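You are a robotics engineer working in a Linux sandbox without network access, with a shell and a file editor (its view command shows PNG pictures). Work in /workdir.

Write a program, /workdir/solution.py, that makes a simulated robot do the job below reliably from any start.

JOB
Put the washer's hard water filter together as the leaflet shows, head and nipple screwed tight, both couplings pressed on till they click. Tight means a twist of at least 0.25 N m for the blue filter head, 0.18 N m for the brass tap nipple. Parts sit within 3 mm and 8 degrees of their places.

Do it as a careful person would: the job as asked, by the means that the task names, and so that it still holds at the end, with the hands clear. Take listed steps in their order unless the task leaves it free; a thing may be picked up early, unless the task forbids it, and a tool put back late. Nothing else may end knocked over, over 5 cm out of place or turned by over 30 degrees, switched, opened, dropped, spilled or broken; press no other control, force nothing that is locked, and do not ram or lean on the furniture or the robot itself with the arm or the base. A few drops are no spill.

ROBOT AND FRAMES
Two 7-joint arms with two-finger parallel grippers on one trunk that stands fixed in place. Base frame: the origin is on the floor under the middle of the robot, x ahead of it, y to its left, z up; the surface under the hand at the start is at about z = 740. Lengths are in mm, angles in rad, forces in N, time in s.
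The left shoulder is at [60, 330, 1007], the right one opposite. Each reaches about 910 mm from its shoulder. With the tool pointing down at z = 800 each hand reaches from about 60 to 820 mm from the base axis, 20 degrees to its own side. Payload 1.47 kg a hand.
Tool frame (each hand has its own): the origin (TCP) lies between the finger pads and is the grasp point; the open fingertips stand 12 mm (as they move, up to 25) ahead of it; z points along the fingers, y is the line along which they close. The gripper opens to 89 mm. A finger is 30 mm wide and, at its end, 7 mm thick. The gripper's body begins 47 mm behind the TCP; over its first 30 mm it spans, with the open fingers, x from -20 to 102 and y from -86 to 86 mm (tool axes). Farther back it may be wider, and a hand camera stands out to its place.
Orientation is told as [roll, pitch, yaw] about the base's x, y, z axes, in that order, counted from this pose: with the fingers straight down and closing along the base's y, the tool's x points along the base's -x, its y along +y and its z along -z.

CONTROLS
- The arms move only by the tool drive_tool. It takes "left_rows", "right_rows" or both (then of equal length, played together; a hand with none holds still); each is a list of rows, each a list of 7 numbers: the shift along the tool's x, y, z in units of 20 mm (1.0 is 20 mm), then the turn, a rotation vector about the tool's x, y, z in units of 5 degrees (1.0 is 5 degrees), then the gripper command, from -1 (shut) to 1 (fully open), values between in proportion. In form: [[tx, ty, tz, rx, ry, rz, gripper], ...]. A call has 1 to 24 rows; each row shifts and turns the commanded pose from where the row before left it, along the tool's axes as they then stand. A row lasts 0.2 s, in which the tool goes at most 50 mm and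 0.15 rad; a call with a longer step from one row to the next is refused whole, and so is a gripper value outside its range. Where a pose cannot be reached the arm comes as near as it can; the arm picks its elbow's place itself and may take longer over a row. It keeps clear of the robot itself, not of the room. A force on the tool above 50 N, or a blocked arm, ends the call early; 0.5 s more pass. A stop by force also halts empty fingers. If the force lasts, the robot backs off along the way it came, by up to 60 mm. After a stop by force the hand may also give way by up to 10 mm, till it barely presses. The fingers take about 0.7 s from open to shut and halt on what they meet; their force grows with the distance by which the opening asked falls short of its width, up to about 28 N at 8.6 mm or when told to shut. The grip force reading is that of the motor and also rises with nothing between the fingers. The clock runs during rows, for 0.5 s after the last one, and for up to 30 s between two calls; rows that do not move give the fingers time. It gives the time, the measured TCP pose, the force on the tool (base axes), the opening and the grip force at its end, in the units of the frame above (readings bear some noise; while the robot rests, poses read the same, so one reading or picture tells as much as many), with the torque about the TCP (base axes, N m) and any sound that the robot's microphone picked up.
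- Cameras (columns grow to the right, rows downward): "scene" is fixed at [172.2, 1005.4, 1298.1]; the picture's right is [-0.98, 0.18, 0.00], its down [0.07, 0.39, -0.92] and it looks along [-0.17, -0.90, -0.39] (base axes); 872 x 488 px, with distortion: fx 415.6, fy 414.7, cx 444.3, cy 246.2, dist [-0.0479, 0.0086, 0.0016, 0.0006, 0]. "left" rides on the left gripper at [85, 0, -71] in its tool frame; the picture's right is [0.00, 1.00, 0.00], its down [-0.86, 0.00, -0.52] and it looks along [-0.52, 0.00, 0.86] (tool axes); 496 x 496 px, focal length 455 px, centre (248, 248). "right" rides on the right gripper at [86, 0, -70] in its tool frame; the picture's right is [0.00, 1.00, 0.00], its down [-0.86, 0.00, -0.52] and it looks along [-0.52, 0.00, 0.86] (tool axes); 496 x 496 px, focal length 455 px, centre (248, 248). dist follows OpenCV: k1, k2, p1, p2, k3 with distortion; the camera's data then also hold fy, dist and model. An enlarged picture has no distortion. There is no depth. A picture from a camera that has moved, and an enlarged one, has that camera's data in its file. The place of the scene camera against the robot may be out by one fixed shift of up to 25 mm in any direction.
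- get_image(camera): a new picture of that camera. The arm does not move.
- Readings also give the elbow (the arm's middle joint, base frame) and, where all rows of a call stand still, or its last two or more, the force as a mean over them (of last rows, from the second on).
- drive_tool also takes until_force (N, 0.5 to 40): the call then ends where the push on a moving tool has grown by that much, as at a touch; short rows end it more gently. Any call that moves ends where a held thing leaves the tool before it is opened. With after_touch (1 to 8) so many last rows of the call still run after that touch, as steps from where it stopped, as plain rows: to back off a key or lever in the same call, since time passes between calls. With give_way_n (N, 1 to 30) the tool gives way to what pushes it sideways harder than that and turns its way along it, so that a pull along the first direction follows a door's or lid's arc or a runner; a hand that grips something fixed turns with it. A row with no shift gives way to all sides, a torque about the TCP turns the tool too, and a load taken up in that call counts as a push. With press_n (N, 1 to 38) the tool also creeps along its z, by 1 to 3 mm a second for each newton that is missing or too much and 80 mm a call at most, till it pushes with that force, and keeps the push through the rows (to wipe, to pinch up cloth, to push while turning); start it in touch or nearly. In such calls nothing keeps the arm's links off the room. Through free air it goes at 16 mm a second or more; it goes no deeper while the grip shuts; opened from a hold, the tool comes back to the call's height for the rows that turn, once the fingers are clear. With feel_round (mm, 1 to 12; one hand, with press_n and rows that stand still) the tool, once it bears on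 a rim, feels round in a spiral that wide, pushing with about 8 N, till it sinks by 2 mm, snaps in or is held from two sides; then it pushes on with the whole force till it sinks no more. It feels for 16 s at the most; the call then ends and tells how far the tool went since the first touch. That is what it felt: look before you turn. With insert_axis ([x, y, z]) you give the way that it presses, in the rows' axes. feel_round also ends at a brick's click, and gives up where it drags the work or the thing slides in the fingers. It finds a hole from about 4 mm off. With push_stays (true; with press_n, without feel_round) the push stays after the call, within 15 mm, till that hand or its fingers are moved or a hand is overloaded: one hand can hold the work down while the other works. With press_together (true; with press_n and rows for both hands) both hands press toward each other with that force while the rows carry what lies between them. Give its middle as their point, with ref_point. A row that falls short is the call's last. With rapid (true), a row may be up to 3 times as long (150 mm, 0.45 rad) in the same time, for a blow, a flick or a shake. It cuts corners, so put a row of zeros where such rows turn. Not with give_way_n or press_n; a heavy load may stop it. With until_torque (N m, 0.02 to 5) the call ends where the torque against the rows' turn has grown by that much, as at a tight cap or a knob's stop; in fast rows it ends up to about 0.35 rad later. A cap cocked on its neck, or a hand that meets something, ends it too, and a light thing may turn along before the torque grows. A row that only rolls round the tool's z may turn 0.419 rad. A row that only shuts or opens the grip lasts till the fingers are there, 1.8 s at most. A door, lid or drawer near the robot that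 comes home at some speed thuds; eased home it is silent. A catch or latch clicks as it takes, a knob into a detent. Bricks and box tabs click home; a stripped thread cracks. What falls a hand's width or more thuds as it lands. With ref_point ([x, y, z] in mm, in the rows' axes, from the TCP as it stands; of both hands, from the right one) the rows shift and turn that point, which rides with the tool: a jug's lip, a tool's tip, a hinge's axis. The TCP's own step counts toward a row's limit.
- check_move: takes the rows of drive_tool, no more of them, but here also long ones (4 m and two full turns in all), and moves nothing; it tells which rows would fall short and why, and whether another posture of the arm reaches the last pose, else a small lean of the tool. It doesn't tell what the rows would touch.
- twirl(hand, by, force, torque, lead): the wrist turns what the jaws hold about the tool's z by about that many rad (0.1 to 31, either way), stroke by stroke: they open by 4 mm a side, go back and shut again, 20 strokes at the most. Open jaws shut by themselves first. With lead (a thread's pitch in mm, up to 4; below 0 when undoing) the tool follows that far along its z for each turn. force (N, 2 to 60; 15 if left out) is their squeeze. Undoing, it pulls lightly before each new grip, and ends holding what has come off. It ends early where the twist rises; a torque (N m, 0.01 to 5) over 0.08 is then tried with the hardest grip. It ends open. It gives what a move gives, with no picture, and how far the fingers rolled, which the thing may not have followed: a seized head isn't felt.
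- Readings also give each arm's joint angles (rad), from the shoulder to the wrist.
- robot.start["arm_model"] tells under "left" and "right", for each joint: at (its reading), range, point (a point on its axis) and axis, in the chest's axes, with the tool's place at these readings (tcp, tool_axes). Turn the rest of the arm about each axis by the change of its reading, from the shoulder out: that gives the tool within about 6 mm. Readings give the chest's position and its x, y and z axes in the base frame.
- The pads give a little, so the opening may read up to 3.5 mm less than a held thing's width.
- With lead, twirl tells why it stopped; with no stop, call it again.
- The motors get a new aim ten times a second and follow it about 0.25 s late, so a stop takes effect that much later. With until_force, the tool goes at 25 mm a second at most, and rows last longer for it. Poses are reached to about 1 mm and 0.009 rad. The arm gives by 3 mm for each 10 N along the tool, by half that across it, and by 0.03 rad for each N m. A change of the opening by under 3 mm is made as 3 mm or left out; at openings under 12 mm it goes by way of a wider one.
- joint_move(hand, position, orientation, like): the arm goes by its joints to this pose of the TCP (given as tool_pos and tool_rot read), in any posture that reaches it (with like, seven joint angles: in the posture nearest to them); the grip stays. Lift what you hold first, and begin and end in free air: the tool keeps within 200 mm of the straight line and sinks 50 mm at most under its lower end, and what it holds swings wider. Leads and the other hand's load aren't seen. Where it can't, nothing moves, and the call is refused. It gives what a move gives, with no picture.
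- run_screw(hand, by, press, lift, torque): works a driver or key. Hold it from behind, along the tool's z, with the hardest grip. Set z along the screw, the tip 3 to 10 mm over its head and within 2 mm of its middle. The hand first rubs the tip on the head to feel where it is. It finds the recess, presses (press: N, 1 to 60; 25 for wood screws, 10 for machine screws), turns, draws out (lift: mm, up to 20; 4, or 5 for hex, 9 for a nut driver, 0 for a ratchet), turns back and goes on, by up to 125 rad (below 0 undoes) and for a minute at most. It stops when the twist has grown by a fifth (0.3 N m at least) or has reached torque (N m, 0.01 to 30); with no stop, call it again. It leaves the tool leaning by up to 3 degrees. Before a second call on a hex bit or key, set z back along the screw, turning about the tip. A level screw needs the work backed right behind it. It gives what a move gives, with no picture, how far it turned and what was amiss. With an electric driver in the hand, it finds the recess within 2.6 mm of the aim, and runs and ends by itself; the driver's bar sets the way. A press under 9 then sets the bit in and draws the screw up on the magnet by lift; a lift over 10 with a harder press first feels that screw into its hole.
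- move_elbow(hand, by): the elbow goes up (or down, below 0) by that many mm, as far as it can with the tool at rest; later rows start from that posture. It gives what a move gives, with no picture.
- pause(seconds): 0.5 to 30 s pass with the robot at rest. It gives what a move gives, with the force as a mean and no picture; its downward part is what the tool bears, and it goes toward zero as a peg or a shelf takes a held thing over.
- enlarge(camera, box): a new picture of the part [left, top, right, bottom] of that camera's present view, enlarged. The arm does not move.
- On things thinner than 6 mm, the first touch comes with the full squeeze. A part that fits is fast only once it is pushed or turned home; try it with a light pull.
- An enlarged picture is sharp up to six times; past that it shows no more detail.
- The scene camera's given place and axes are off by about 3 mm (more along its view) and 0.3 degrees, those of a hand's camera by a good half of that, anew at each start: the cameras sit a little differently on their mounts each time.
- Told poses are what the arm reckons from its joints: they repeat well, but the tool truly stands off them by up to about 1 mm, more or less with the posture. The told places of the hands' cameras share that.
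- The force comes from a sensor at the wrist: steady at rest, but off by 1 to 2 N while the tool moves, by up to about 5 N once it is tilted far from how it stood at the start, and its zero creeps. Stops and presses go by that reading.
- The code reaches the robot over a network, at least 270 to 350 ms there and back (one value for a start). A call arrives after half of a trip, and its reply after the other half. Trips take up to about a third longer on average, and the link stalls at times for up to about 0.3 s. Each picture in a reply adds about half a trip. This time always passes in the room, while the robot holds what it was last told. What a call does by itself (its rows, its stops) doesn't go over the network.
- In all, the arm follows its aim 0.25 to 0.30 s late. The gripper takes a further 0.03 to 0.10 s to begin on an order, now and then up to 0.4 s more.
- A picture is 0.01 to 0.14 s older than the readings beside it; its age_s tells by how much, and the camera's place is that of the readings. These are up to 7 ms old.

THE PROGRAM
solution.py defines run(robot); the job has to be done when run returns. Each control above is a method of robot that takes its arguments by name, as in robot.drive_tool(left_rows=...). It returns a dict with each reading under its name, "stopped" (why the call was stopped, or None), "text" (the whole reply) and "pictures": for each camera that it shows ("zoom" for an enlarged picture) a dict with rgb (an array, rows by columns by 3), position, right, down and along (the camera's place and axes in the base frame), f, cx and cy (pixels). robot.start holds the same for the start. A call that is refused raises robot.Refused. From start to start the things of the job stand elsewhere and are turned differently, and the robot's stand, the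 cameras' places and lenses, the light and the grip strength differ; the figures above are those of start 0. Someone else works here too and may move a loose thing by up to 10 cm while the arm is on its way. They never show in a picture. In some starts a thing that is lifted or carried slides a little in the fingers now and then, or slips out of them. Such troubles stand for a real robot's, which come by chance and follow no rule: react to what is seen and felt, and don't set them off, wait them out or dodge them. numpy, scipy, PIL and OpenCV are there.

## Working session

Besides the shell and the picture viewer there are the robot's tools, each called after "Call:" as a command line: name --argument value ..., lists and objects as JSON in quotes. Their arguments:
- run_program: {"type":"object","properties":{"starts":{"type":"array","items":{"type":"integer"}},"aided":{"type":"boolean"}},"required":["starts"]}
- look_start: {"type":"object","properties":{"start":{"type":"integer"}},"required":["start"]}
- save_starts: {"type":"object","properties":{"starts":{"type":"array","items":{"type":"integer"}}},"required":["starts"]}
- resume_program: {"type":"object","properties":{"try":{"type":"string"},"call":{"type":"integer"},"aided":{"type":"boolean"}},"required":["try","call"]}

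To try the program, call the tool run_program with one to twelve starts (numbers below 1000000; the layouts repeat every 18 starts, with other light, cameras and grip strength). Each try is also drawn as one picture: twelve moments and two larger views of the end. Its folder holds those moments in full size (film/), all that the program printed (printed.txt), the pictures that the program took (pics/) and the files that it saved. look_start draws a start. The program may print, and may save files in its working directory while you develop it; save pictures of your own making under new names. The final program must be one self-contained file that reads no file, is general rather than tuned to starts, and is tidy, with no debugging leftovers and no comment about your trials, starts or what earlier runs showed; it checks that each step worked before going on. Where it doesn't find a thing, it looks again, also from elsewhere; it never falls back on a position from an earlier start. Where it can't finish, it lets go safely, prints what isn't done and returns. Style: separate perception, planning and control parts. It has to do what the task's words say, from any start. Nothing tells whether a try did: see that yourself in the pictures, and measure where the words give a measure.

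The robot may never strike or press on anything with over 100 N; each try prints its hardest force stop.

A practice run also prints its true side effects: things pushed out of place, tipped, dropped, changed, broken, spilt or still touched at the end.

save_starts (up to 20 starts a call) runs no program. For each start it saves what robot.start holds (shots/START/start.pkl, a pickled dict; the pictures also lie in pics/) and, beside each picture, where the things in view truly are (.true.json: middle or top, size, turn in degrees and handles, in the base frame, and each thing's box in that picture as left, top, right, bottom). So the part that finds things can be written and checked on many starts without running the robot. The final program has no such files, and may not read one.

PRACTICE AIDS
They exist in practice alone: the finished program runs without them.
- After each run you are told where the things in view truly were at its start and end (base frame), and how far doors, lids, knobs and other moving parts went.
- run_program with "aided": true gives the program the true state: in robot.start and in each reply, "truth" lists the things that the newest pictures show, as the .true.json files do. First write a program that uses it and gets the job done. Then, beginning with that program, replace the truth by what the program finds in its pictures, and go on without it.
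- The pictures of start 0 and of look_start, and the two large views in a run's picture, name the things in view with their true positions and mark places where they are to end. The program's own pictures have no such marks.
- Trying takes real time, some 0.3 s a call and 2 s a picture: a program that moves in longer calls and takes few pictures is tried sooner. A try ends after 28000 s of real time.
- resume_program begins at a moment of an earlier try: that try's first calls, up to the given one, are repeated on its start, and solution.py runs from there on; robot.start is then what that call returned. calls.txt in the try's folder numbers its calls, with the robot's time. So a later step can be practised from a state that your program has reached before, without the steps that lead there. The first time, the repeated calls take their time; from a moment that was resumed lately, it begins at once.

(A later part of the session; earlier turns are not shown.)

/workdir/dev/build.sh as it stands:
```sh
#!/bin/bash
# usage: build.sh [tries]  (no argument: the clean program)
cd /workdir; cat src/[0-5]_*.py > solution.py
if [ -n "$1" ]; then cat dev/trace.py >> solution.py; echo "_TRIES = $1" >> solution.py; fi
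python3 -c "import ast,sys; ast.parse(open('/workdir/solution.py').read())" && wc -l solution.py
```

```bash
cd /workdir; cat src/4_control.py
```

```text
# =====================================================================================
# Control
# =====================================================================================

FULLY_OPEN = 89.0
TOUCH, PROD, NUDGE, PRESS = 3.5, 8.0, 12.0, 38.0  # N
BOWL_WEIGHT = 2.4  # N, with what is in it
SNUG = 3.6  # how far the ring is drawn back against the neck
SIGHT_BIAS = 0.7  # a held part sits this much nearer the camera than it seems to, against a seat farther off


class Refusal(Trouble):
    """The robot would not make a move."""


class Link:
    """The line to the robot; it keeps the newest readings."""

    def __init__(self, robot):
        self.robot, self.reading = robot, robot.start

    def call(self, control, **arguments):
        try:
            reply = getattr(self.robot, control)(**arguments)
        except self.robot.Refused as refusal:
            raise Refusal(f"{control} was refused: {refusal}") from None
        if "left_tool_pos" in reply:
            self.reading = reply
        return reply


class Hand:
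    """One arm with its gripper and camera. `aim` is the commanded pose, `load` what it holds."""

    def __init__(self, link, side):
        self.link, self.side = link, side
        start = link.reading
        self.arm = Arm(start["arm_model"][side], Pose(np.array(start["chest position"], float), np.transpose(start["chest axes"])))
        self.lens = Lens(start["pictures"][side], self.pose)
        self.aim, self.asked = self.pose, min(self.opening, FULLY_OPEN)
        self.load = None
        self.steadying = False

    def _read(self, name):
        return np.array(self.link.reading[f"{self.side}_{name}"], float)

    @property
    def pose(self):
        return Pose(self._read("tool_pos"), Rotation.from_euler("xyz", self._read("tool_rot")).as_matrix() @ TOOL_DOWN)

    @property
    def opening(self):
        return float(self._read("opening"))

    @property
    def joints(self):
        return self._read("joint angles")

    @property
    def load_height(self):
        return float((self.pose @ self.load.pose).p[2] - TABLE)

    def view(self, focus, radius=None, past_load=True):
        """A picture: the whole view, or an enlargement of a ball round the focus."""
        if radius is None:
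            picture = self.link.call("get_image", camera=self.side)["pictures"][self.side]
        else:
            box = self.lens.box_round(self.pose, focus, radius)
            picture = self.link.call("enlarge", camera=self.side, box=box)["pictures"]["zoom"]
        if self.lens.cast is None:
            self.lens.learn_cast(picture)
        view = View(picture, self.lens, self.pose, self.opening, focus)
        if self.load and past_load:
            view.cover((view.tool @ self.load.pose).apply(outline_points(self.load.part)), 1.5)
        return view

    def weigh(self):
        """The downward pull on the wrist."""
        self.link.call("pause", seconds=0.5)
        return -float(self._read("wrist_force")[2])

    @property
    def slack(self):
        """Whether the fingers have closed in as far as they were asked to."""
        return self.opening < self.asked + 1.5

    def _check_load(self):
        if self.load and self.slack:
            raise Trouble(f"the {self.load.part.name} has slipped")

    def follow(self, poses, **guards):
        """Go through the poses, one row each; return the robot's replies."""
        replies = []
        for first in range(0, len(poses), 24):
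            batch = poses[first:first + 24]
            steps = [start.inverse() @ end for start, end in zip([self.aim, *batch], batch)]
            rows = [[*map(float, step.p / 20), *map(float, turn_between(np.eye(3), step.R) / (5 * DEG)),
                     float(2 * self.asked / FULLY_OPEN - 1)] for step in steps]
            replies.append(self.link.call("drive_tool", **{f"{self.side}_rows": rows}, **guards))
            strayed = np.linalg.norm(self.pose.p - batch[-1].p) > 3 and "until_force" not in guards
            self.aim = self.pose if replies[-1]["stopped"] or strayed else batch[-1]
            self._check_load()
            if replies[-1]["stopped"]:
                break
        return replies

    @staticmethod
    def line(start, goal, step):
        rotation = turn_between(start.R, goal.R)
        count = int(max(np.linalg.norm(goal.p - start.p) / step, np.linalg.norm(rotation) / 0.14)) + 1
        return [Pose(start.p + k * (goal.p - start.p), turn(k * rotation) @ start.R) for k in np.arange(1, count + 1) / count]

    def slide(self, goal, step=20.0):
        """Go straight to the goal, through free air."""
        stopped = self.follow(self.line(self.aim, goal, step))[-1]["stopped"]
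        if stopped:
            raise Trouble(stopped)

    def withdraw(self):
        self.slide(backed_off(self.aim), 12.0)

    def feel(self, goal, slow=10.0, force=TOUCH):
        """Go straight toward the goal, the last stretch slowly; tell whether something was touched."""
        way = goal.p - self.aim.p
        brink = goal.shifted(-unit(way) * slow)
        quick = self.line(self.aim, brink, 10.0) if np.linalg.norm(way) > slow + 2 else []
        poses = quick + (self.line(brink if quick else self.aim, goal, 1.3) if slow or not quick else [])
        return bool(self.follow(poses, until_force=force)[-1]["stopped"])

    def trim(self, goal):
        """Go to the goal and take up what the arm falls short of it by; tell whether the way was free."""
        if self.feel(goal, 0.0, 6.0):
            return False
        short = goal.p - self.pose.p
        if np.linalg.norm(short[:2]) > 0.25:
            self.slide(self.aim.shifted(short))
        return True

    def swing(self, goal, angles):
        """Go to the goal by the joints."""
        reply = self.link.call("joint_move", hand=self.side, position=goal.p.tolist(), like=angles.tolist(),
                               orientation=Rotation.from_matrix(goal.R @ TOOL_DOWN).as_euler("xyz").tolist())
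        self.aim = self.pose if reply["stopped"] else goal
        self._check_load()
        if reply["stopped"]:
            raise Trouble(reply["stopped"])

    def twirl(self, twist, pitch):
        """Screw down what stands between the fingers, by a good turn; tell whether it is tight."""
        reply = self.link.call("twirl", hand=self.side, by=8.0, force=20, torque=twist, lead=pitch)
        self.aim, self.asked = self.pose, min(self.opening, FULLY_OPEN)
        return "rose to the torque" in reply["text"]

    def open_to(self, width):
        if abs(width - self.asked) > 1:
            self.asked = float(np.clip(width, 0, FULLY_OPEN))
            self.follow([self.aim])

    def close_on(self, width):
        """Squeeze something this wide; tell whether it is there."""
        self.open_to(max(width - 11, 4.5))
        return max(width - 4.5, self.asked + 1.5) < self.opening < width + 3.5

    def let_go(self, width):
        self.load = None
        self.open_to(width)


class Mover:
    """Takes the hands about the room."""

    def __init__(self, planner):
        self.planner, self.hands = planner, planner.hands

    def _go(self, hand, goal):
        if np.linalg.norm(goal.p - hand.pose.p) < 2 and np.linalg.norm(turn_between(hand.pose.R, goal.R)) < 0.03:
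            return
        for route in islice(self.planner.routes(hand, goal), 6):
            try:
                for pose, angles in route:
                    hand.swing(pose, angles)
                return
            except Refusal:
                continue
        self.planner.dead_ends.append((hand, goal))
        raise NoWay(f"no clear way for the {hand.side} hand")

    def park(self, hand):
        self._go(hand, hand.arm.parking)

    def travel(self, hand, goal):
        """Take a hand to the goal, with the other one out of the way unless it is needed."""
        other = next(h for h in self.hands if h is not hand)
        if not other.steadying:
            try:
                self.park(other)
            except NoWay:
                self.park(hand)
                self.park(other)
        self._go(hand, goal)


class Scout:
    """Points the cameras at things and keeps the world up to date with what they show."""

    SURVEY = ((500, 130, 185), (480, -130, 175), (440, -410, 150), (660, -300, 165))

    def __init__(self, world, mover):
        self.world, self.mover, self.hands = world, mover, mover.hands
        self.sides = cycle((70 * DEG, 100 * DEG, 50 * DEG))
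        self.hard_to_see = set()

    def _take_up(self, hands, target, distance, slope, heading):
        """Bring one of the hands to where its camera looks at the target."""
        hand, pose = self.mover.planner.viewpoint(hands, target, distance, slope, heading)
        if not hand.load:
            hand.open_to(FULLY_OPEN)
        self.mover.travel(hand, pose)
        return hand

    def _view_from(self, target, distance, slope, heading):
        hand = self._take_up(self.hands[:1] if target[1] > 60 else self.hands[1:], target, distance, slope, heading)
        return hand, hand.view(target)

    def _recognise(self, hand, view, wanted):
        """Look closely at each spot that might be a wanted part, and keep the best sighting of each."""
        things, spigot = self.world.things, []
        loose = [step.part for step in LEAFLET if step.part not in self.world.fitted]
        if BOWL in things and BOWL not in wanted:
            view.cover(things[BOWL].pose.apply(np.vstack([outline_points(FLANGE) + UP * z for z in (BASE_HEIGHT, PORT_TOP)])))
            spigot.append(self.world.seat(SPIGOT, BASE_HEIGHT).middle)

        def vacant(place):
            taken = spigot + [thing.middle for thing in things.values() if thing.match > 0.62 or thing.part not in wanted]
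            return self.world.room.holds(place) and all(level_distance(place, other) > 28 for other in taken)

        guesses = sorted((guess for part in wanted for guess in detect(view, part, vacant)), key=BY_MATCH, reverse=True)
        visited = []
        for guess in guesses:
            needed = things[guess.part].match - 0.1 if guess.part in things else 0.3
            if guess.match < needed or not vacant(guess.middle) or any(level_distance(guess.middle, v) < 20 for v in visited):
                continue
            visited.append(guess.middle)
            best = identify(hand.view(guess.middle, 95 if guess.part is BOWL else 48), guess, loose)
            if best.part in wanted and best.match > (things[best.part].match if best.part in things else GOOD_MATCH):
                things[best.part] = best

    def survey(self):
        """Look over the whole table."""
        for x, y, heading in self.SURVEY:
            hand, view = self._view_from(np.array([x, y, TABLE]), 560, 66 * DEG, heading * DEG)
            self.world.room.add(view)
            self._recognise(hand, view, [BOWL] + [step.part for step in LEAFLET])
        if not self.world.things:
            raise Trouble("none of the parts is to be seen")
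        self.world.room.measure(self.world.things.values())

    def search(self, part):
        """Look for a part whose place isn't known, where it was and then everywhere; tell whether it is found."""
        lookouts = [(self.world.last_seen[part], 400, 70, 180)] if part in self.world.last_seen else []
        lookouts += [((x, y), 560, 66, heading) for x, y, heading in self.SURVEY]
        lookouts += [((x, y), 430, 60, 180 - np.sign(y) * 60) for x in (380, 620) for y in (-380, -130, 130)]
        for place, distance, slope, heading in lookouts:
            if part in self.world.things:
                break
            try:
                self._recognise(*self._view_from(at_height(place, TABLE), distance, slope * DEG, heading * DEG), [part])
            except Trouble:
                continue
        return part in self.world.things

    def locate(self, part):
        if not self.search(part):
            raise Trouble(f"the {part.name} is nowhere to be seen")
        return self.world.things[part]

    def confirm(self, hand, part):
        """Look at a part from where the hand is; it has to be about where it was."""
        thing = self.world.things[part]
        focus, radius = (thing.pose.apply([15, 0, 35]), 85) if part is BOWL else (thing.middle, part.shape.radius + 28)
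        seen = recheck(hand.view(focus, radius), thing)
        if seen.match < (0.28 if level_distance(seen.middle, thing.middle) < 5 else GOOD_MATCH):
            self.world.forget(part)
            raise Trouble(f"the {part.name} is not where it was")
        self.world.things[part] = seen
        return seen

    def sight_landmark(self, hand, part=None):
        """Measure where the seat for this part is, and put the bowl there."""
        for again in (False, True):
            if again or part is GREY_COUPLING:
                self.confirm(hand, BOWL)
            landmark = self.world.landmark(part)
            view = hand.view(landmark.middle, landmark.part.shape.radius + 14)
            seen = fit_landmark(view, landmark)
            if seen.match > 0.42:
                self.world.shift_bowl(seen.pose.p - landmark.pose.p)
                return view, seen
        raise Hidden(f"the {landmark.part.name} does not show clearly")

    def sight_load(self, hand):
        """Measure how the held part sits between the fingers; if that fails, it is to be gripped anew, once."""
        held = Thing(hand.load.part, hand.pose @ hand.load.pose)
        seen = fit_in_hand(hand.view(held.middle, held.part.shape.radius + 20, past_load=False), hand.load)
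        if seen.match > POOR_MATCH:
            hand.load = seen
        elif held.part not in self.hard_to_see:
            self.hard_to_see.add(held.part)
            raise Trouble(f"the {held.part.name} does not show clearly in the hand")

    def calibrate(self, hand):
        """Learn how the hand's camera truly sits, from opposite views of the top of the filter."""
        if hand.lens.calibrated:
            return
        landmark = self.world.landmark()
        top = landmark.pose.p + UP * (landmark.part.shape.height + 16)
        hand.open_to(FULLY_OPEN)
        sightings = []
        for pose in self.mover.planner.opposite_views(hand, top):
            self.mover.travel(hand, pose)
            if not sightings:
                self.confirm(hand, BOWL)
            view, seen = self.sight_landmark(hand)
            sightings.append((view, seen.middle))
        hand.lens.calibrate(sightings)
        if not hand.lens.calibrated:
            raise Trouble("the views of the bowl do not agree")

    def _nearest_hand(self, point):
        return min(self.hands, key=lambda hand: np.linalg.norm(hand.pose.p - point))

    def peer_in(self, step):
        """Look into a part's hollow from above; tell whether the part shows, and whether it sticks out."""
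        self.locate(BOWL)
        mouth = self.world.seat(step.part, step.mouth).pose.p
        hand = self._nearest_hand(mouth)
        self._take_up([hand], mouth, 190, 62 * DEG, heading_of(hand.pose.R[:, 0]))
        try:
            self.sight_landmark(hand)
        except Hidden:
            return True, True
        home, mouth = (self.world.seat(step.part, height) for height in (step.home, step.mouth))
        view = hand.view((home.middle + mouth.pose.p) / 2, (step.mouth - step.home) / 3 + 25)
        on_rim = step.part is WASHER and paint_share(view, mouth.pose.apply(Solid.around(13.0, 0.0, HEADINGS)), RED) > 0.14
        return on_rim or (shows_ribs if step.part is STRAINER else shows_paint)(view, home), on_rim

    def inspect(self, step):
        """The part as it sits on its seat, seen from the side; each look is from another side than the last."""
        bowl = self.locate(BOWL)
        seat = self.world.seat(step.part, (step.home + step.mouth) / 2)
        hand = self._nearest_hand(seat.middle)
        self._take_up([hand], (seat.middle + bowl.middle) / 2, 260, 35 * DEG, bowl.heading + next(self.sides))
        if level_distance(self.confirm(hand, BOWL).pose.p, bowl.pose.p) > 6 or step.part is not GREY_COUPLING:
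            seat = self.world.seat(step.part, (step.home + step.mouth) / 2)
        view = hand.view(seat.middle, (step.mouth - step.home + step.part.shape.height) / 3 + step.part.shape.radius + 8)
        if step.part is RING:
            return fit_ring(view, self.world.seat(RING, step.home))
        return fit_height(view, seat, step.home - 3, step.mouth + 4)


class Worker:
    """Handles the parts: takes, sets down, seats, screws and presses them."""

    SEARCH = np.array([(0, 0), (-1.1, 0), (1.1, 0), (0, 1.1), (0, -1.1), (2.3, 0), (-2.2, 0), (0, 0)])

    def __init__(self, world, mover, scout):
        self.world, self.mover, self.scout, self.planner = world, mover, scout, mover.planner
        self.left, self.right = mover.hands

    def _close_in(self, hand, pose, width, part):
        """From the standoff, come in along the fingers and grip."""
        hand.slide(backed_off(pose, STANDOFF - 15))
        barred = hand.feel(pose, 5.0, 5.0) and np.linalg.norm(hand.pose.p - pose.p) > 2
        if barred or not hand.close_on(width):
            self.planner.dead_ends.append((hand, pose))
            raise Trouble(f"the fingers {'met something on their way to' if barred else 'missed'} the {part.name}")

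    def take(self, grasp):
        """Make the grasp, after a close look, and lift the thing a little."""
        hand, part = grasp.hand, grasp.load.part
        believed = self.world.things[part]
        hand.open_to(min(hand.asked, grasp.opening))
        self.mover.travel(hand, backed_off(grasp.pose))
        hand.open_to(grasp.opening)
        seen = self.scout.confirm(hand, part)
        swivel = wrap(seen.heading - believed.heading)
        if np.linalg.norm(seen.middle - believed.middle) > 9 or max(abs(swivel), abs(seen.tilt - believed.tilt)) > 10 * DEG:
            raise Replan
        correction = Pose(at_height(seen.middle, believed.middle[2]), tilted(swivel)) @ Pose(-believed.middle, np.eye(3))
        pose = correction @ grasp.pose
        self._close_in(hand, pose, grasp.width, part)
        if part is RING and seen.raised and self.world.rest is None:
            self.world.rest = seen.middle
        short = hand.pose.inverse().apply(pose.p) * [part is not RING, 0, 1]
        hand.load = replace(grasp.load, pose=grasp.load.pose.shifted(short))
        if part is not BOWL:
            self.world.forget(part)
        hand.slide(hand.aim.shifted(UP * 28), 10.0)

    def set_down(self, hand, goal):
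        pose = goal.pose @ hand.load.pose.inverse()
        self.mover.travel(hand, pose.shifted(UP * 28))
        hand.feel(pose.shifted(-UP * 6), 12.0)
        part, width = hand.load.part, hand.opening
        self.world.things[part] = goal if goal.tilt > 30 * DEG or part is BOWL else resting(part, goal.pose.p, 0.0, 0.0)
        hand.let_go(width + (10 if part is RING else 18))
        hand.withdraw()

    def move(self, grasp, goals_for):
        """Take a thing and set it down at the best of the goals."""
        self.take(grasp)
        if grasp.load.part is not BOWL:
            self.scout.sight_load(grasp.hand)
        self.set_down(grasp.hand, self.planner.landing(grasp.hand, goals_for))

    def _line_up(self, hand, step):
        """Wait over the seat, measure seat and load, and give the pose that puts one on the other."""
        for _ in range(3):
            poses, costs = self.planner.seatings(hand, step, hand.load, hand.opening)
            costs += [0.3 * np.linalg.norm(turn_between(hand.pose.R, pose.R)) for pose in poses]
            self.mover.travel(hand, cheapest(poses, costs, f"fit the {step.part.name}").shifted(HOVER * UP))
            self.scout.sight_landmark(hand, step.part)
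            self.scout.sight_load(hand)
            axis = hand.pose.R @ hand.load.pose.z
            if angle_between(axis, UP) < 8 * DEG:
                axes = turn(np.cross(axis, UP) / np.sinc(angle_between(axis, UP) / np.pi)) @ hand.pose.R
                return Pose(self.world.seat(step.part, step.mouth).pose.p - axes @ hand.load.pose.p, axes)
        raise Trouble(f"the {step.part.name} does not hang straight")

    @staticmethod
    def _lift_off(hand, unladen, height):
        """Lift the held part off its seat and tell whether it came; if the bowl hangs on, that is set down again."""
        hand.slide(hand.aim.shifted(UP * 7), 3.0)
        if hand.weigh() > unladen + 0.55 * BOWL_WEIGHT:
            hand.feel(hand.aim.shifted(-UP * 14), 99.0)
            return False
        hand.slide(hand.aim.shifted(UP * (height - hand.load_height)), 10.0)
        return True

    @staticmethod
    def _push(step, tries):
        """How hard to lower a part: a push on the rim would tip the washer, and a tipped washer takes a push to flatten."""
        if step.pitch:
            return TOUCH if tries < 2 else PROD
        return TOUCH if step.part is WASHER else NUDGE

    def _lower_in(self, hand, step):
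        """Lower the held part into its seat, trying places round about if it meets the rim."""
        depth = step.mouth - step.lodged
        for tries, offset in enumerate(self.SEARCH - [0.0 if step.clicks else SIGHT_BIAS, 0.0]):
            mouth = self._line_up(hand, step)
            unladen = hand.weigh()
            if hand.trim(mouth.shifted(mouth.R[:, :2] @ offset + 5 * UP)):
                hand.feel(hand.aim.shifted(-UP * (5 + depth + 2)), 99.0, self._push(step, tries))
            if hand.load_height < step.lodged + 0.5 * depth + 0.2 or not self._lift_off(hand, unladen, step.mouth + HOVER):
                return
        raise Trouble(f"the {step.part.name} does not go into its seat")

    def _hook_on(self, hand, step):
        """Hook the ring's far side over the neck, draw it snug so that the held side is clear, and tip that down."""
        mouth = self._line_up(hand, step)
        middle = mouth.apply(hand.load.pose.p)
        far = unit(at_height(middle - mouth.apply(UP * finger_reach(RING.width)), 0.0))
        hook = middle + RING_BORE * far

        def hooked(tilt, out, up):
            return Pose(hook + out * far + up * UP, turn(np.cross(UP, far) * tilt * DEG)) @ mouth.shifted(-hook)

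        if not hand.trim(hooked(12, 4.0, 6.0)):
            raise Trouble("the sealing ring met something over the neck")
        hand.feel(hooked(12, 4.0, -3.0), 99.0)
        hand.slide(hooked(12, -SNUG, -3.0), 1.5)
        hand.follow([hooked(tilt, -SNUG, -3.0 - (12 - tilt) / 7) for tilt in range(11, 1, -1)], until_force=TOUCH)

    def _press_home(self, hand, step):
        """Press the held coupling down till it clicks; the arm gives, so it aims below the seat, and the bowl may slide."""
        start, goal = hand.pose, hand.aim.shifted(-UP * (hand.load_height - step.home + 17))
        for _ in range(3):
            replies = hand.follow(hand.line(hand.aim, goal, 1.2), until_force=PRESS)
            if any(sound in reply["text"] for reply in replies for sound in ("click", "snap")):
                self.world.fast.add(step.part)
            if step.part in self.world.fast or not replies[-1]["stopped"]:
                break
        hand.slide(hand.pose)
        self.world.shift_bowl(hand.pose.p - start.p)

    @staticmethod
    def _leave(hand):
        hand.let_go(hand.opening + 12)
        hand.withdraw()

    def seat(self, hand, step):
        """Put the held part on its seat, press it home if it is a coupling, and let go."""
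        if step.part is RING:
            self._hook_on(hand, step)
        else:
            self._lower_in(hand, step)
        if step.clicks:
            self._press_home(hand, step)
        elif step.drops_in:
            hand.slide(hand.pose.shifted(0.4 * UP))
        self.world.fitted[step.part] = step.lodged if step.pitch else step.home
        self._leave(hand)

    def _take_on_seat(self, grasp):
        hand = grasp.hand
        hand.open_to(grasp.width + 12)
        self.mover.travel(hand, backed_off(grasp.pose))
        unladen = hand.weigh()
        self._close_in(hand, grasp.pose, grasp.width, grasp.load.part)
        hand.load = grasp.load
        return hand, unladen

    def press_again(self, step, seen):
        """Take hold of a coupling on its seat and press it home."""
        hand, _ = self._take_on_seat(self.planner.grasp_on_seat(step, seen))
        self._press_home(hand, step)
        self._leave(hand)

    def take_off(self, step, seen):
        """Lift a part that sits askew off its seat and set it down on the table."""
        hand, unladen = self._take_on_seat(self.planner.grasp_on_seat(step, seen))
        if not self._lift_off(hand, unladen, step.mouth + 40):
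            self._leave(hand)
            return
        del self.world.fitted[step.part]
        self.world.fast.discard(step.part)
        self.scout.sight_load(hand)
        self.set_down(hand, self.planner.put_aside(hand))

    def _reach_down(self, height, opening, along=np.zeros(3)):
        """Lower the fingertips over the filter to this height, pushing down what is in their way."""
        hand, pose = self.planner.fingertips_at(self.world.seat(ROD, height).pose.p, opening, along)
        self.scout.calibrate(hand)
        hand.open_to(opening)
        self.mover.travel(hand, backed_off(pose))
        with suppress(Hidden):
            self.scout.sight_landmark(hand)
        if hand.trim(backed_off(fingers_at(self.world.seat(ROD, height).pose.p, pose.R, opening), 20.0)):
            hand.feel(backed_off(hand.aim, -20.0), 99.0, NUDGE)
        return hand

    def tamp(self, step):
        """Push a part that sticks out of its hollow down to the rim."""
        self._reach_down(step.mouth + 1, 13.0).withdraw()

    def smooth_down(self, step, ring):
        """With a finger on either side of the neck, push a ring that is wedged aslant down to its flange."""
        self._reach_down(step.home + RING.shape.height + 1, 2 * NECK_RADIUS + 3, level(ring.heading)).withdraw()

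    def steady_bowl(self):
        """Pinch the base with the left hand."""
        hand = self.left
        pose = self.planner.hold_pose(self.world.things[BOWL].pose)
        if not np.isfinite(self.planner.rate_landings(hand, [pose], HOLD_OPENING, [BOWL])[0]):
            raise Trouble("no way to hold the base")
        hand.open_to(HOLD_OPENING)
        self.mover.travel(hand, backed_off(pose))
        self._close_in(hand, self.planner.hold_pose(self.scout.confirm(hand, BOWL).pose), 2 * BASE_HALF_WIDTH, BOWL)
        hand.steadying = True

    def free_bowl(self):
        self.left.open_to(HOLD_OPENING)
        self.left.steadying = False
        self.left.withdraw()

    def screw(self, step):
        """With the base held, turn the part down its thread till it is tight."""
        hand, part = self.right, step.part

        def grip_point(height):
            return self.world.seat(part, height + part.tips + finger_reach(part.width)).pose.p

        self.steady_bowl()
        height = self.world.fitted[part]
        hand.open_to(part.width + 12)
        start = self.planner.screwing_grip(hand, grip_point(height))
        self.mover.travel(hand, backed_off(start))
        self.scout.sight_landmark(hand)
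        self._close_in(hand, Pose(grip_point(height), start.R), part.width, part)
        for _ in range(6):
            if hand.twirl(step.twist, step.pitch):
                self.world.fast.add(part)
                break
            height = max(height - step.pitch * 8.0 / (2 * np.pi), step.home)
            hand.slide(Pose(grip_point(height), tool_axes(heading_of(hand.pose.R[:, 0]))))
        self.world.fitted[part] = step.home
        hand.open_to(part.width + 12)
        hand.withdraw()
        self.mover.park(hand)
        self.free_bowl()

    def make_safe(self):
        """After a mishap: get the hands away from things, and put down what they hold."""
        for hand in (self.right, self.left):
            if hand.load:
                load, slack, hand.load = hand.load, hand.slack, None
                self.world.last_seen[load.part] = hand.pose.p
                if slack:
                    hand.open_to(0)
                if hand.opening > 3:
                    hand.load = load
                elif load.part is BOWL:
                    self.world.forget(BOWL)
            elif hand.asked < hand.opening - 1.5:
                hand.open_to(hand.opening + 12)
            hand.steadying = False
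            if hand.pose.p[2] < TABLE + 220:
                hand.feel(backed_off(hand.aim, 55), 0.0, 15.0)
        for hand in (self.right, self.left):
            if hand.load:
                self.scout.locate(BOWL)
                self.set_down(hand, self.planner.put_aside(hand))
```

```bash
cd /workdir; cat src/3_planning.py
```

```text
# =====================================================================================
# Planning
# =====================================================================================

LEANS = np.array([0, -6, 6, -12, 12, -18, 18]) * DEG
FINGER_HALF_WIDTH = 15.0
STANDOFF = 75.0  # how far back along its fingers a hand waits before it closes in
HOVER = 62.0  # how far over its seat a held part waits
HOLD_OPENING = 78.0
ARMS_APART = 20.0
ARM_GAP_WORTH = 4.0  # the elbow is always near the wall, so a small gap there counts as much as a wide one at the hand
MIDFIELD = np.array([470.0, -100.0, TABLE])


class Arm:
    """The kinematics of one arm, for many poses at once, with its elbow up."""

    WRIST_REACH = 641.0
    FREE = [0, 1, 3, 4, 5]

    def __init__(self, model, chest):
        self.at, self.limits = np.array(model["at"]), np.array(model["range"])
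        self.points, self.axes = chest.apply(model["point"]), unit(model["axis"]) @ chest.R.T
        self.tool = chest @ Pose(np.array(model["tcp"]), Rotation.from_matrix(np.transpose(model["tool_axes"])).as_matrix())
        self.shoulder = self.points[0]
        self.side = np.sign(self.shoulder[1])  # 1 for the left arm, -1 for the right
        place, heading = ((260, 530, 1080), -50) if self.side > 0 else ((280, -365, 1080), 80)
        self.parking = Pose(np.array(place, float), tool_axes(heading * DEG))
        self.parked = self.solve([self.parking])[0]

    def forward(self, angles):
        """The tool's places and axes, and a point on each joint's axis with that axis."""
        count = len(angles)
        turns = turn((self.axes * (angles - self.at)[..., None]).reshape(-1, 3)).reshape(count, 7, 3, 3)
        rotation, shift = np.tile(np.eye(3), (count, 1, 1)), np.zeros((count, 3))
        points, axes = np.empty((count, 7, 3)), np.empty((count, 7, 3))
        for i in range(7):
            points[:, i], axes[:, i] = rotation @ self.points[i] + shift, rotation @ self.axes[i]
            rotation = rotation @ turns[:, i]
            shift = points[:, i] - rotation @ self.points[i]
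        return shift + rotation @ self.tool.p, rotation @ self.tool.R, points, axes

    def balls(self, angles):
        """Centres and radii of balls that contain the arm, whose forearm bulges outward; the last three contain its hand."""
        places, frames, points, axes = self.forward(angles)
        elbow, wrist = points[:, 3], points[:, 5]
        back = -axes[:, 4] * np.sign(np.sum(axes[:, 4] * (wrist - elbow), 1, keepdims=True))
        elbow_out, wrist_out = self.side * axes[:, 3], self.side * axes[:, 5]
        balls = [(self.shoulder + k * (elbow - self.shoulder), 60) for k in (0.25, 0.5, 0.75, 1.0)]
        balls += [(elbow + 72 * elbow_out, 66), (wrist + 272 * back + 60 * elbow_out, 55)]
        balls += [(wrist + k * back, 50) for k in (270, 210, 150)]
        balls += [(wrist + 70 * back + 50 * wrist_out, 40), (wrist + 50 * wrist_out, 48), (wrist, 58)]
        balls += [(places + frames @ point, radius) for *point, radius in (
            (0, 0, -300, 52), (0, 0, -247, 52), (0, 0, -208, 42), (0, 0, -170, 42), (0, 0, -100, 62), (0, 0, -30, 62), (85, 0, -85, 35))]
        centres, radii = zip(*balls)
        return np.stack(centres, 1), np.array(radii, float)

    def solve(self, poses):
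        """Joint angles for the poses, and how awkward each posture is (inf where there is none)."""
        places, goals = np.array([pose.p for pose in poses]), np.array([pose.R for pose in poses])
        outward = places - 247 * goals[..., 2] - self.shoulder
        angles = np.tile([0.0, 0.2, 0.0, 1.7, 0.0, 1.2, 0.0], (len(poses), 1))
        angles[:, 0] = self.axes[0, 2] * np.arctan2(outward[:, 1], outward[:, 0])
        for _ in range(18):
            tips, frames, points, axes = self.forward(angles)
            error = np.hstack([(places - tips) / 300, goals[..., 2] - frames[..., 2]])
            slopes = np.concatenate([np.cross(axes, tips[:, None] - points) / 300,
                                     np.cross(axes, frames[:, None, :, 2])], 2)[:, self.FREE]
            step = np.linalg.solve(slopes @ slopes.transpose(0, 2, 1) + 1e-3 * np.eye(5), slopes @ error[..., None])[..., 0]
            angles[:, self.FREE] += step * 0.5 / np.maximum(np.abs(step).max(1, keepdims=True), 0.5)
        tips, frames, points, _ = self.forward(angles)
        across = np.einsum("nij,ni->nj", frames, goals[..., 0])
        angles[:, 6] = wrap(np.sign(self.axes[6] @ self.tool.z) * np.arctan2(across[:, 1], across[:, 0]))
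        spare = np.minimum(angles - self.limits[:, 0], self.limits[:, 1] - angles).min(1)
        stretch = np.linalg.norm(points[:, 5] - self.shoulder, axis=1)
        cost = (2 * ramp(spare, 0.5, 0.1) + 3 * ramp(stretch, 590, self.WRIST_REACH) + 3 * ramp(stretch, 280, 180)
                + 5 * ramp(angles[:, 5], 0.7, 0.3) + ramp(np.abs(angles[:, 4]), 0.8, 1.8))
        possible = ((np.linalg.norm(places - tips, axis=1) < 2) & (np.linalg.norm(error, axis=1) < 0.02) & (spare > 0.12)
                    & (stretch < self.WRIST_REACH) & (angles[:, 5] > 0.3))
        return angles, np.where(possible, cost, np.inf)


def spread_over(*spans, spacing=17.0):
    """Points on the faces of a box."""
    grids = [np.linspace(low, high, max(2, int(abs(high - low) / spacing) + 2)) for low, high in spans]
    return [point for point in product(*grids) if any(v in span for v, span in zip(point, spans))]


@lru_cache(maxsize=100)
def hand_points(opening):
    """Points on the fingers, and on the rest of the hand with its camera, in the tool frame."""
    tip, inner = finger_reach(opening), opening / 2
    finger = (spread_over((-15, 15), (inner, inner + 7), (tip, tip - 11))
              + spread_over((-15, 15), (inner + 13, inner + 14), (tip - 11, tip - 37)))
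    link = [point for x in (-12, 12) for point in np.linspace((x, inner + 22, tip - 34), (x, 53 + 0.4 * opening, -35 - 0.35 * opening), 4)]
    camera = [(x, y, z) for x, z in ((74, -79), (99, -64), (111, -84), (86, -98), (92, -81), (62, -106), (45, -117))
              for y in (-14, 0, 14)]
    body = (spread_over((-22, 28), (-53, 53), (-45, -100)) + spread_over((-38, 38), (-50, 50), (-110, -180), spacing=25.0)
            + spread_over((-57, -40), (-25, 25), (-80, -118), spacing=25.0))
    mirror = np.array([1, -1, 1])
    return np.vstack([finger, finger * mirror]), np.vstack([link, link * mirror, camera, body])


def outline_points(part):
    """Points on a part's outside, in its own frame."""
    if part is BOWL:
        return np.vstack([part.shape.rim[::8], outline_points(FLANGE) + UP * (NECK_TOP - 3)])
    return np.concatenate([Solid.around(radius, height, HEADINGS[::2]) for radius, height in part.shape.corners])


@dataclass
class World:
    """What is believed: the room, the loose things and what has been fitted so far."""

    room: Room = field(default_factory=Room)
    things: dict = field(default_factory=dict)
    fitted: dict = field(default_factory=dict)  # the height of each fitted part's origin
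    fast: set = field(default_factory=set)  # the parts that were felt to get tight or heard to click
    last_seen: dict = field(default_factory=dict)
    rest: np.ndarray = None  # where the ring's wooden rest stands
    station: np.ndarray = None  # where the bowl was found to be well placed

    def forget(self, part):
        self.last_seen[part] = self.things.pop(part).middle

    def shift_bowl(self, by):
        self.things[BOWL] = replace(self.things[BOWL], pose=self.things[BOWL].pose.shifted(at_height(by, 0.0)))

    def seat(self, part, height):
        """The part upright at this height over its place in the filter."""
        bowl = self.things[BOWL].pose
        aside = SPIGOT_PLACE if part in (GREY_COUPLING, SPIGOT) else 0.0
        return Thing(part, bowl @ Pose(np.array([aside, 0.0, height]), np.eye(3)))

    def landmark(self, part=None):
        """What shows best where this part's seat is."""
        if part is GREY_COUPLING:
            return self.seat(SPIGOT, BASE_HEIGHT)
        for top in (NIPPLE, HEAD):
            if top in self.fitted:
                return self.seat(top, self.fitted[top])
        return self.seat(ROD, ROD_HEIGHT)

    def posts_of(self, thing, ignore=()):
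        """Upright cylinders (x, y, radius, top) that contain the thing."""
        shape = thing.part.shape
        if thing.part is not BOWL:
            ends = [thing.pose.p + thing.pose.z * shape.height * k for k in (0.25, 0.75)]
            lying = np.hypot(*thing.pose.z[:2])
            top = thing.middle[2] + shape.height / 2 * abs(thing.pose.z[2]) + shape.radius * lying
            radius = REST_RADIUS if thing.part is RING and thing.raised else shape.radius + 3 * lying
            return [(*end[:2], radius, top) for end in ends]
        spans = [(x, 31.0, BASE_HEIGHT) for x in (-5.0, 20.0, 45.0)] + [(0.0, 28.0, NECK_TOP), (SPIGOT_PLACE, 7.0, SPIGOT_TOP)]
        spans += [(SPIGOT_PLACE * (part is GREY_COUPLING), part.shape.radius, height + part.shape.height)
                  for part, height in self.fitted.items() if part not in ignore]
        return [(*thing.pose.apply([x, 0, 0])[:2], radius, TABLE + top) for x, radius, top in spans]

    def posts(self, ignore=()):
        posts = [post for part, thing in self.things.items() if part not in ignore for post in self.posts_of(thing, ignore)]
        if BOWL not in self.things and BOWL in self.last_seen:
            posts.append((*self.last_seen[BOWL][:2], 130.0, TABLE + 185))
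        taking_ring = RING in ignore and RING in self.things and self.things[RING].raised
        if self.rest is not None and not taking_ring:
            posts.append((*self.rest[:2], REST_RADIUS, TABLE + REST_HEIGHT))
        return np.array(posts + self.room.clutter).reshape(-1, 4)

    def room_at(self, places, ignore=()):
        """How much bare table there is round each place."""
        posts = self.posts(ignore)
        gaps = np.linalg.norm(places[:, None, :2] - posts[:, :2], axis=2) - posts[:, 2]
        return np.minimum(gaps.min(1, initial=np.inf), self.room.inset(places) - 15)


@dataclass(frozen=True)
class Grasp:
    """Where a hand takes a thing, and how the thing then sits in its tool frame."""

    hand: object
    pose: Pose
    load: Thing
    width: float
    cost: float

    @property
    def opening(self):
        return self.width + {RING: 10.0, BOWL: 24.0}.get(self.load.part, 18.0)


def fingers_at(tips, axes, width):
    """The tool pose that puts the middle of the fingertips here."""
    return Pose(tips - finger_reach(width) * axes[:, 2], axes)


def backed_off(pose, distance=STANDOFF):
    return pose.shifted(-distance * pose.z)


def top_grasps(hand, thing, lean, higher=0.0):
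    """Grasps of an upright thing from above, with the hand leaning so far toward its camera."""
    part = thing.part
    upright = thing.pose if part is BOWL else Pose(thing.pose.p, np.eye(3))
    walls = product((RING_WALL, -RING_WALL), (0, 5 * DEG, 10 * DEG)) if part is RING else [(0.0, 0.0)]
    for (aside, side), heading in product(walls, HEADINGS):
        axes = tool_axes(heading, lean)
        tips = upright.p + UP * (part.tips + higher + 9 * abs(np.sin(lean))) + aside * axes[:, 1]
        load = Thing(part, fingers_at(tips, axes, part.width).inverse() @ upright)
        pose = fingers_at(tips, tool_axes(heading, lean, side * np.sign(aside)), part.width)
        swing = abs(load.pose.R[0, 0]) if part is BOWL else 0.0
        yield Grasp(hand, pose, load, part.width, (0.45 * abs(lean) + 0.5 * side) / DEG + swing)


def rim_grasps(hand, ring):
    """Grasps of the wall of a ring that lies on the rim of the neck; the higher it is there, the better."""
    for heading, aside in product(HEADINGS, (RING_WALL, -RING_WALL)):
        axes = tool_axes(heading)
        outward = aside * axes[:, 1]
        tips = at_height(ring.pose.p + outward * np.cos(ring.tilt), TABLE + NECK_TOP + 0.8)
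        pose = fingers_at(tips, axes, RING.width)
        yield Grasp(hand, pose, Thing(RING, pose.inverse() @ ring.pose), RING.width, 15 * outward @ ring.pose.z)


def side_grasps(hand, thing, leans, side=0.0):
    """Grasps across a lying thing, with the hand leaning toward its top and by `side` round its axis."""
    part, heading = thing.part, thing.heading
    lying = Pose(thing.pose.p, tilted(heading, thing.tilt))
    for lean, camera_low in product(leans, (True, False)):
        axes = tool_axes(heading, lean) if camera_low else tool_axes(heading + np.pi, -lean)
        half_edge = FINGER_HALF_WIDTH * (level(heading) * np.cos(lean) - UP * np.sin(lean))
        rise = TABLE + 2.0 + 22 * abs(side) + max(-2 * half_edge[2], 0.0) - lying.p[2]
        corner = lying.p + UP * rise + level(heading) * (1.5 - rise * lying.z[2]) / np.sin(thing.tilt)
        load = fingers_at(corner + half_edge, axes, part.girth).inverse() @ lying
        yield Grasp(hand, lying.rolled(side) @ load.inverse(), Thing(part, load), part.girth, 0.4 * abs(side) / DEG)


def cheapest(options, costs, what):
    if not len(options) or not np.isfinite(np.min(costs)):
        raise NoWay(f"no way to {what}")
    return options[int(np.argmin(costs))]


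class Planner:
    """Chooses poses and routes that the arms reach and that keep clear of everything."""

    def __init__(self, world, hands):
        self.world, self.hands = world, hands
        self.dead_ends = []  # hands and poses that have not worked

    def clearance(self, hand, angles, opening, poses=None, load=None, ignore=(), landing=False):
        """The least gap round hand, load and arm in each posture.

        Goal `poses` count on the other arm being parked. In a `landing` fingers and load may come to the table.
        """
        other = next(h for h in self.hands if h is not hand)
        places, frames = hand.arm.forward(angles)[:2]
        if poses is not None:
            places, frames = np.array([pose.p for pose in poses]), np.array([pose.R for pose in poses])
        fingers, body = hand_points(round(opening))
        carried = load.pose.apply(outline_points(load.part)) if load else np.zeros((0, 3))
        points = places[:, None] + np.vstack([body, fingers, carried]) @ frames.transpose(0, 2, 1)
        centres, radii = hand.arm.balls(angles)
        its_centres, its_radii = other.arm.balls(other.joints[None] if poses is None else other.arm.parked)
        between = np.linalg.norm(centres[:, :, None] - its_centres, axis=3) - radii[:, None] - its_radii
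        centres, radii = centres[:, :-3], radii[:-3]
        gaps = [points[:, :len(body) if landing else None, 2] - TABLE, self.world.room.clearance(points),
                centres[..., 2] - TABLE - radii, between.min(2) - ARMS_APART,
                ARM_GAP_WORTH * (self.world.room.clearance(centres) - radii)]
        lowest = points[..., 2].min(0)
        for x, y, radius, top in self.world.posts(ignore):
            low = points[:, lowest < top + 40]
            beside, above = np.hypot(low[..., 0] - x, low[..., 1] - y) - radius, low[..., 2] - top
< truncated lines 271-293 >
...onzero(np.isfinite(costs))
            if len(some):
                standoffs = [backed_off(poses[i], distance) for i in some]
                costs[some] += 0.3 * self.rate(hand, standoffs, opening, least, ignore=ignore)
        return costs

    def ranked(self, grasps):
        """Those of the grasps that can be made, the easiest first."""
        rated = []
        for hand in self.hands:
            own = [grasp for grasp in grasps if grasp.hand is hand]
            if own:
                costs = self.rate_landings(hand, [grasp.pose for grasp in own], own[0].opening, [own[0].load.part])
                rated += [replace(g, cost=g.cost + c) for g, c in zip(own, costs) if np.isfinite(g.cost + c)]
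        return sorted(rated, key=lambda grasp: grasp.cost)

    # Fitting parts

    def seatings(self, hand, step, load, width):
        """Tool poses that hold the load on the rim of its seat, and how awkward each is."""
        mouth, depth = self.world.seat(step.part, step.mouth).pose, step.mouth - (step.home if step.clicks else step.lodged)
        poses = [mouth.rolled(heading) @ load.pose.inverse() for heading in HEADINGS]
        ignore = [step.part] if step.part is GREY_COUPLING else [step.part, BOWL]
        costs = self.rate(hand, [pose.shifted(-depth * UP) for pose in poses], width + 12, ignore=ignore, landing=True)
        costs += 0.3 * self.rate(hand, [pose.shifted(HOVER * UP) for pose in poses], width + 12, ignore=ignore)
        over_all = max(HOVER, 210 - step.mouth) if YELLOW_COUPLING in self.world.fitted else HOVER
        return poses, costs + 0.5 * hand.arm.solve([pose.shifted(over_all * UP) for pose in poses])[1]

    def grasp_to_fit(self, thing, step):
        """The best grasp of an upright part with which it can also be fitted, or None."""
        grasps = []
        for hand, lean in product(self.hands, (0.0,) if thing.part is RING else LEANS):
            own = list(top_grasps(hand, thing, lean))
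            onward = self.seatings(hand, step, own[0].load, thing.part.width)[1].min()
            grasps += [replace(grasp, cost=grasp.cost + onward) for grasp in own if np.isfinite(onward)]
        return next(iter(self.ranked(grasps)), None)

    def grasp_on_seat(self, step, seen):
        """The best grasp of a part on its seat."""
        grasps, costs = [], []
        for hand, lean in product(self.hands, LEANS if step.clicks else (0.0,)):
            own = list(rim_grasps(hand, seen) if step.part is RING else top_grasps(hand, seen, lean))
            ignore = [step.part] if step.part is GREY_COUPLING else [BOWL]
            ratings = self.rate_landings(hand, [grasp.pose for grasp in own], own[0].width + 12, ignore)
            grasps += own
            costs += [grasp.cost + rating for grasp, rating in zip(own, ratings)]
        return cheapest(grasps, costs, f"take hold of the {step.part.name}")

    def fingertips_at(self, tips, opening, along):
        """A hand and its pose, pointing down, with the middle of its fingertips here and their line nearly this way."""
        poses = [fingers_at(tips, tool_axes(heading), opening) for heading in HEADINGS]
        askew = np.array([10 * abs(pose.R[:, 0] @ along) for pose in poses])
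        costs = [self.rate_landings(hand, poses, opening, [BOWL]) + askew for hand in self.hands]
        return cheapest(list(product(self.hands, poses)), np.concatenate(costs), "reach the top of the filter")

    # Moving things about on the table

    def _places(self, spacing):
        places = np.array(list(product(np.arange(300, 680, spacing), np.arange(-420, 200, spacing), [TABLE])))
        return places[self.world.room.inset(places) > 55]

    def free_spots(self, hand, part, near, count):
        """Roomy places on the table that the hand reaches with ease, not too far from here."""
        places = self._places(20.0)
        room = self.world.room_at(places, [part])
        reach = np.linalg.norm((places - hand.arm.shoulder)[:, :2], axis=1)
        costs = (0.06 * np.linalg.norm(places - near, axis=1) + 0.2 * np.maximum(np.abs(reach - 470) - 60, 0)
                 - np.minimum(room, 90) + 0.4 * np.maximum(170 - self.world.room.inset(places), 0))
        if BOWL in self.world.things:
            costs += 0.5 * np.maximum(190 - np.linalg.norm(places - self.world.things[BOWL].pose.p, axis=1), 0)
        spots = []
        for i in np.argsort(costs):
            if room[i] > part.shape.radius + 20 and len(spots) < count and all(level_distance(places[i], s) > 70 for s in spots):
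                spots.append(places[i])
        return spots

    def _landings(self, hand, load, opening, goals_for):
        goals, costs = goals_for(hand)
        poses = [goal.pose @ load.pose.inverse() for goal in goals]
        return goals, (costs + self.rate_landings(hand, poses, opening, [load.part], load) if goals else costs)

    def _best_move(self, grasps, goals_for, what):
        """The best of the grasps for reaching one of the goals, which `goals_for` lists with their costs."""
        goals_for = lru_cache(goals_for)
        costs = [grasp.cost + self._landings(grasp.hand, grasp.load, grasp.opening, goals_for)[1].min(initial=np.inf)
                 for grasp in grasps]
        return cheapest([replace(grasp, cost=cost) for grasp, cost in zip(grasps, costs)], costs, what), goals_for

    def landing(self, hand, goals_for):
        """The best of the goals for what the hand holds, as it holds it."""
        return cheapest(*self._landings(hand, hand.load, hand.opening + 18, goals_for), f"put the {hand.load.part.name} down")

    def _resting_goals(self, hand, part, near, tilts):
        ways = list(product(enumerate(self.free_spots(hand, part, at_height(near, TABLE), 5)), HEADINGS[::2], tilts))
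        return ([resting(part, spot, heading, tilt) for (_, spot), heading, tilt in ways],
                np.array([0.5 * rank + 8 * (tilt - tilts[0]) for (rank, _), _, tilt in ways]))

    def stand_up(self, thing):
        """How to take a lying thing and set it on its foot; let go a little aslant, it rights itself."""
        leans = np.arange(25, 61, 5) * DEG
        grasps = self.ranked([grasp for hand in self.hands for grasp in side_grasps(hand, thing, leans)])
        return self._best_move(grasps[:7], lambda hand: self._resting_goals(hand, thing.part, thing.middle, (6 * DEG, 14 * DEG)),
                               f"stand the {thing.part.name} up")

    def shift(self, thing):
        """How to bring a thing, as it rests, to where there is more room to handle it."""
        lying = thing.tilt > 30 * DEG

        def goals_for(hand):
            goals, costs = self._resting_goals(hand, thing.part, MIDFIELD, (thing.tilt * lying,))
            if lying and goals:
                onward = [list(side_grasps(hand, goal, [50 * DEG]))[1] for goal in goals]
                costs = costs + self.rate_landings(hand, [g.pose for g in onward], onward[0].opening, [thing.part])
            return goals, costs

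        if lying:
            grasps = [g for hand, side in product(self.hands, (0, -10, 10, -18, 18))
                      for g in side_grasps(hand, thing, np.arange(-30, 31, 10) * DEG, side * DEG)]
        else:
            leans = (0,) if thing.part is RING else (0, -10, 10, -20)
            grasps = [g for hand, lean in product(self.hands, leans) for g in top_grasps(hand, thing, lean * DEG)]
        return self._best_move(self.ranked(grasps)[:3], goals_for, f"shift the {thing.part.name}")

    def prepare(self, thing):
        """How to make a thing fit to be taken: stand it up if it lies and that is easy enough, else shift it."""
        moves, costs = [], []
        for plan, detour in ((self.stand_up, 0.0), (self.shift, 14.0))[thing.tilt < 30 * DEG:]:
            if min(costs, default=np.inf) > detour:
                with suppress(NoWay):
                    moves.append(plan(thing))
                    costs.append(moves[-1][0].cost + detour)
        return cheapest(moves, costs, f"handle the {thing.part.name}")

    def put_aside(self, hand):
        """Where to set down what the hand holds, in the attitude in which it is held."""
        held = Thing(hand.load.part, hand.pose @ hand.load.pose)
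        tilts = (held.tilt,) if held.tilt > 30 * DEG else (0.0,)
        return self.landing(hand, lambda _: self._resting_goals(hand, held.part, held.middle, tilts))

    # The bowl's station

    @staticmethod
    def hold_pose(bowl):
        """Where the left hand pinches the base, leaning in over the spigot."""
        axes = tool_axes(heading_of(bowl.R[:, 0]), 37 * DEG)
        return fingers_at(bowl.apply([55.0, 0.0, 2.0]) - FINGER_HALF_WIDTH * axes[:, 0], axes, 2 * BASE_HALF_WIDTH)

    def rate_stations(self, bowls):
        """How awkward the job would be with the bowl at each of these poses."""
        left = self.hands[0]
        gone = [BOWL] + [step.part for step in LEAFLET[:4]] + [HEAD]
        costs = self.rate_landings(left, [self.hold_pose(bowl) for bowl in bowls], HOLD_OPENING, gone)
        costs += np.array([4 * abs(wrap(heading_of(bowl.R[:, 0]) - 80 * DEG)) ** 2 for bowl in bowls])
        for hand, height in zip(self.hands, (220.0, 290.0)):
            away = [heading_of(bowl.p - hand.arm.shoulder) for bowl in bowls]
            costs += hand.arm.solve([Pose(bowl.p + height * UP, tool_axes(h)) for bowl, h in zip(bowls, away)])[1]
            costs += [3 * ramp(level_distance(bowl.p, hand.arm.shoulder), 540, 660) for bowl in bowls]
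        axis, toe = (self.world.room_at(np.array([bowl.apply([x, 0, 0]) for bowl in bowls]), [BOWL]) for x in (0, 45))
        return np.where(np.minimum(axis, toe) < 42, np.inf, costs + 8 * ramp(axis, 105, 45) ** 2 + 2 * ramp(toe, 70, 40))

    def move_to_station(self, elsewhere=False):
        """How to bring the bowl to where both hands can work on it; None if it is well placed and may stay."""
        bowl = self.world.things[BOWL]
        places = self._places(20.0)
        places = places[(self.world.room_at(places, [BOWL]) > 42) & (places[:, 1] > -220)]
        stations = [Pose(place, tilted(heading * DEG)) for place in places for heading in (55, 75, 95)]
        costs = self.rate_stations([bowl.pose] + stations)
        if elsewhere:
            costs[1:] += [20 * ramp(level_distance(station.p, bowl.pose.p), 170, 100) for station in stations]
        elif costs[0] < costs.min() + 3:
            return None
        costs = costs[1:] + 0.004 * np.array([level_distance(station.p, bowl.pose.p) for station in stations])
        best = np.argsort(costs)[:25]
        higher = 24.0 if HEAD in self.world.fast else 0.0
        leans = (40, 50) if NIPPLE in self.world.fitted else (0, -8, 8)
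        grasps = self.ranked([g for hand, lean in product(self.hands, leans) for g in top_grasps(hand, bowl, lean * DEG, higher)])
        return self._best_move(grasps[:14], lambda _: ([Thing(BOWL, stations[i]) for i in best], costs[best]), "move the bowl")

    def screwing_grip(self, hand, point):
        """The roll of a grip at this point on the filter from which the wrist turns freely both ways."""
        grips = [Pose(point, tool_axes(heading)) for heading in HEADINGS]
        costs = self.rate(hand, grips, 66, ignore=[BOWL]) + 2 * np.abs(hand.arm.solve(grips)[0][:, 6])
        return cheapest(grips, costs, "turn the part")

    # Looking and travelling

    def viewpoint(self, hands, target, distance, slope, heading):
        """A hand and its pose to see the target from this far, as nearly as may be from this side."""
        options, costs = [], []
        for hand in hands:
            mount = hand.lens.mount
            frames = [tool_axes(heading + offset, np.arccos(-mount.z[0]) - slope) for offset in HEADINGS]
            poses = [Pose(target - axes @ (mount.p + distance * mount.z), axes) for axes in frames]
            options += [(hand, pose) for pose in poses]
            costs += list(self.rate(hand, poses, hand.opening, 20.0) + 6 * np.abs(wrap(HEADINGS)))
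        return cheapest(options, costs, "get a view")

    def opposite_views(self, hand, point):
        """Four poses over a point: from two opposite sides, each near and far."""
        rounds = [[Pose(point + UP * height, tool_axes(heading + side)) for side, height in
                   ((0, 110), (0, 35), (np.pi, 35), (np.pi, 110))] for heading in HEADINGS]
        costs = self.rate(hand, sum(rounds, []), hand.opening, 10.0).reshape(-1, 4).sum(1)
        return cheapest(rounds, costs, "look at the bowl from both sides")

    def _leg_is_clear(self, hand, start, end):
        """Whether the straight way between two postures has room, and more of it far from its ends."""
        angles = np.linspace(start, end, 8 + int(12 * np.abs(end - start).max()))
        places, frames = hand.arm.forward(angles)[:2]
        astray = np.linalg.norm(np.cross(places - places[0], unit(places[-1] - places[0])), axis=1).max()
        if astray > 180 or places[:, 2].min() < min(places[[0, -1], 2]) - 40:
            return False
        gaps = self.clearance(hand, angles, hand.opening, load=hand.load, ignore=[hand.load.part] if hand.load else ())
        sweep = level_distance(places[0], places[-1]) + 100 * np.linalg.norm(turn_between(frames[0], frames[-1]))
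        growth = np.linspace(0, 0.1 * sweep, len(gaps))
        return (gaps >= np.minimum(np.minimum(gaps[0] + growth, gaps[-1] + growth[::-1]) - 3, 22)).all()

    def routes(self, hand, goal):
        """Clear routes to the goal, the shortest first, as lists of (pose, joint angles)."""
        def above(pose):
            outward = at_height(pose.p - hand.arm.shoulder, 0.0)
            ways = [UP, UP - 0.45 * unit(outward)][:1 + (np.linalg.norm(outward) > 590)]
            return [pose.shifted(way * (z - pose.p[2])) for z in (835, 875, 925, 985, 1050) if z > pose.p[2] + 10 for way in ways]

        side = hand.arm.side
        hubs = [Pose(np.array([x, y * side, 1060.0]), tool_axes(heading))
                for x, y in ((300, 365), (520, 340), (430, 200), (450, 0))
                for heading in (heading_of(hand.pose.R[:, 0]), heading_of(goal.R[:, 0]), -0.3 * side)]
        poses, stages = [hand.pose, goal], []
        for stage in (above(hand.pose), hubs, above(goal)):
            stages.append([()] + [(len(poses) + i,) for i in range(len(stage))])
            poses += stage
        angles, costs = hand.arm.solve(poses)
        angles[0], costs[0] = hand.joints, 0.0
        ways = [(0, *sum(stops, ()), 1) for stops in product(*stages)]
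        ways = [way for way in ways if np.isfinite(costs[list(way)]).all()]
        is_clear = lru_cache(None)(lambda start, end: self._leg_is_clear(hand, angles[start], angles[end]))
        for way in sorted(ways, key=lambda way: (0.4 + np.linalg.norm(np.diff(angles[list(way)], axis=0), axis=1)).sum()):
            if is_clear(*way[-2:]) and all(is_clear(*leg) for leg in zip(way, way[1:])):
                yield [(poses[i], angles[i]) for i in way[1:]]
```

```bash
cd /workdir; dev/build.sh; grep -n "truth\|open(\|import os\|pickle" solution.py; cp solution.py bak/solution_clean_a.py; python3 -m pyflakes solution.py 2>&1 | head
```

```text
2203 solution.py
python3.13: No module named pyflakes
```

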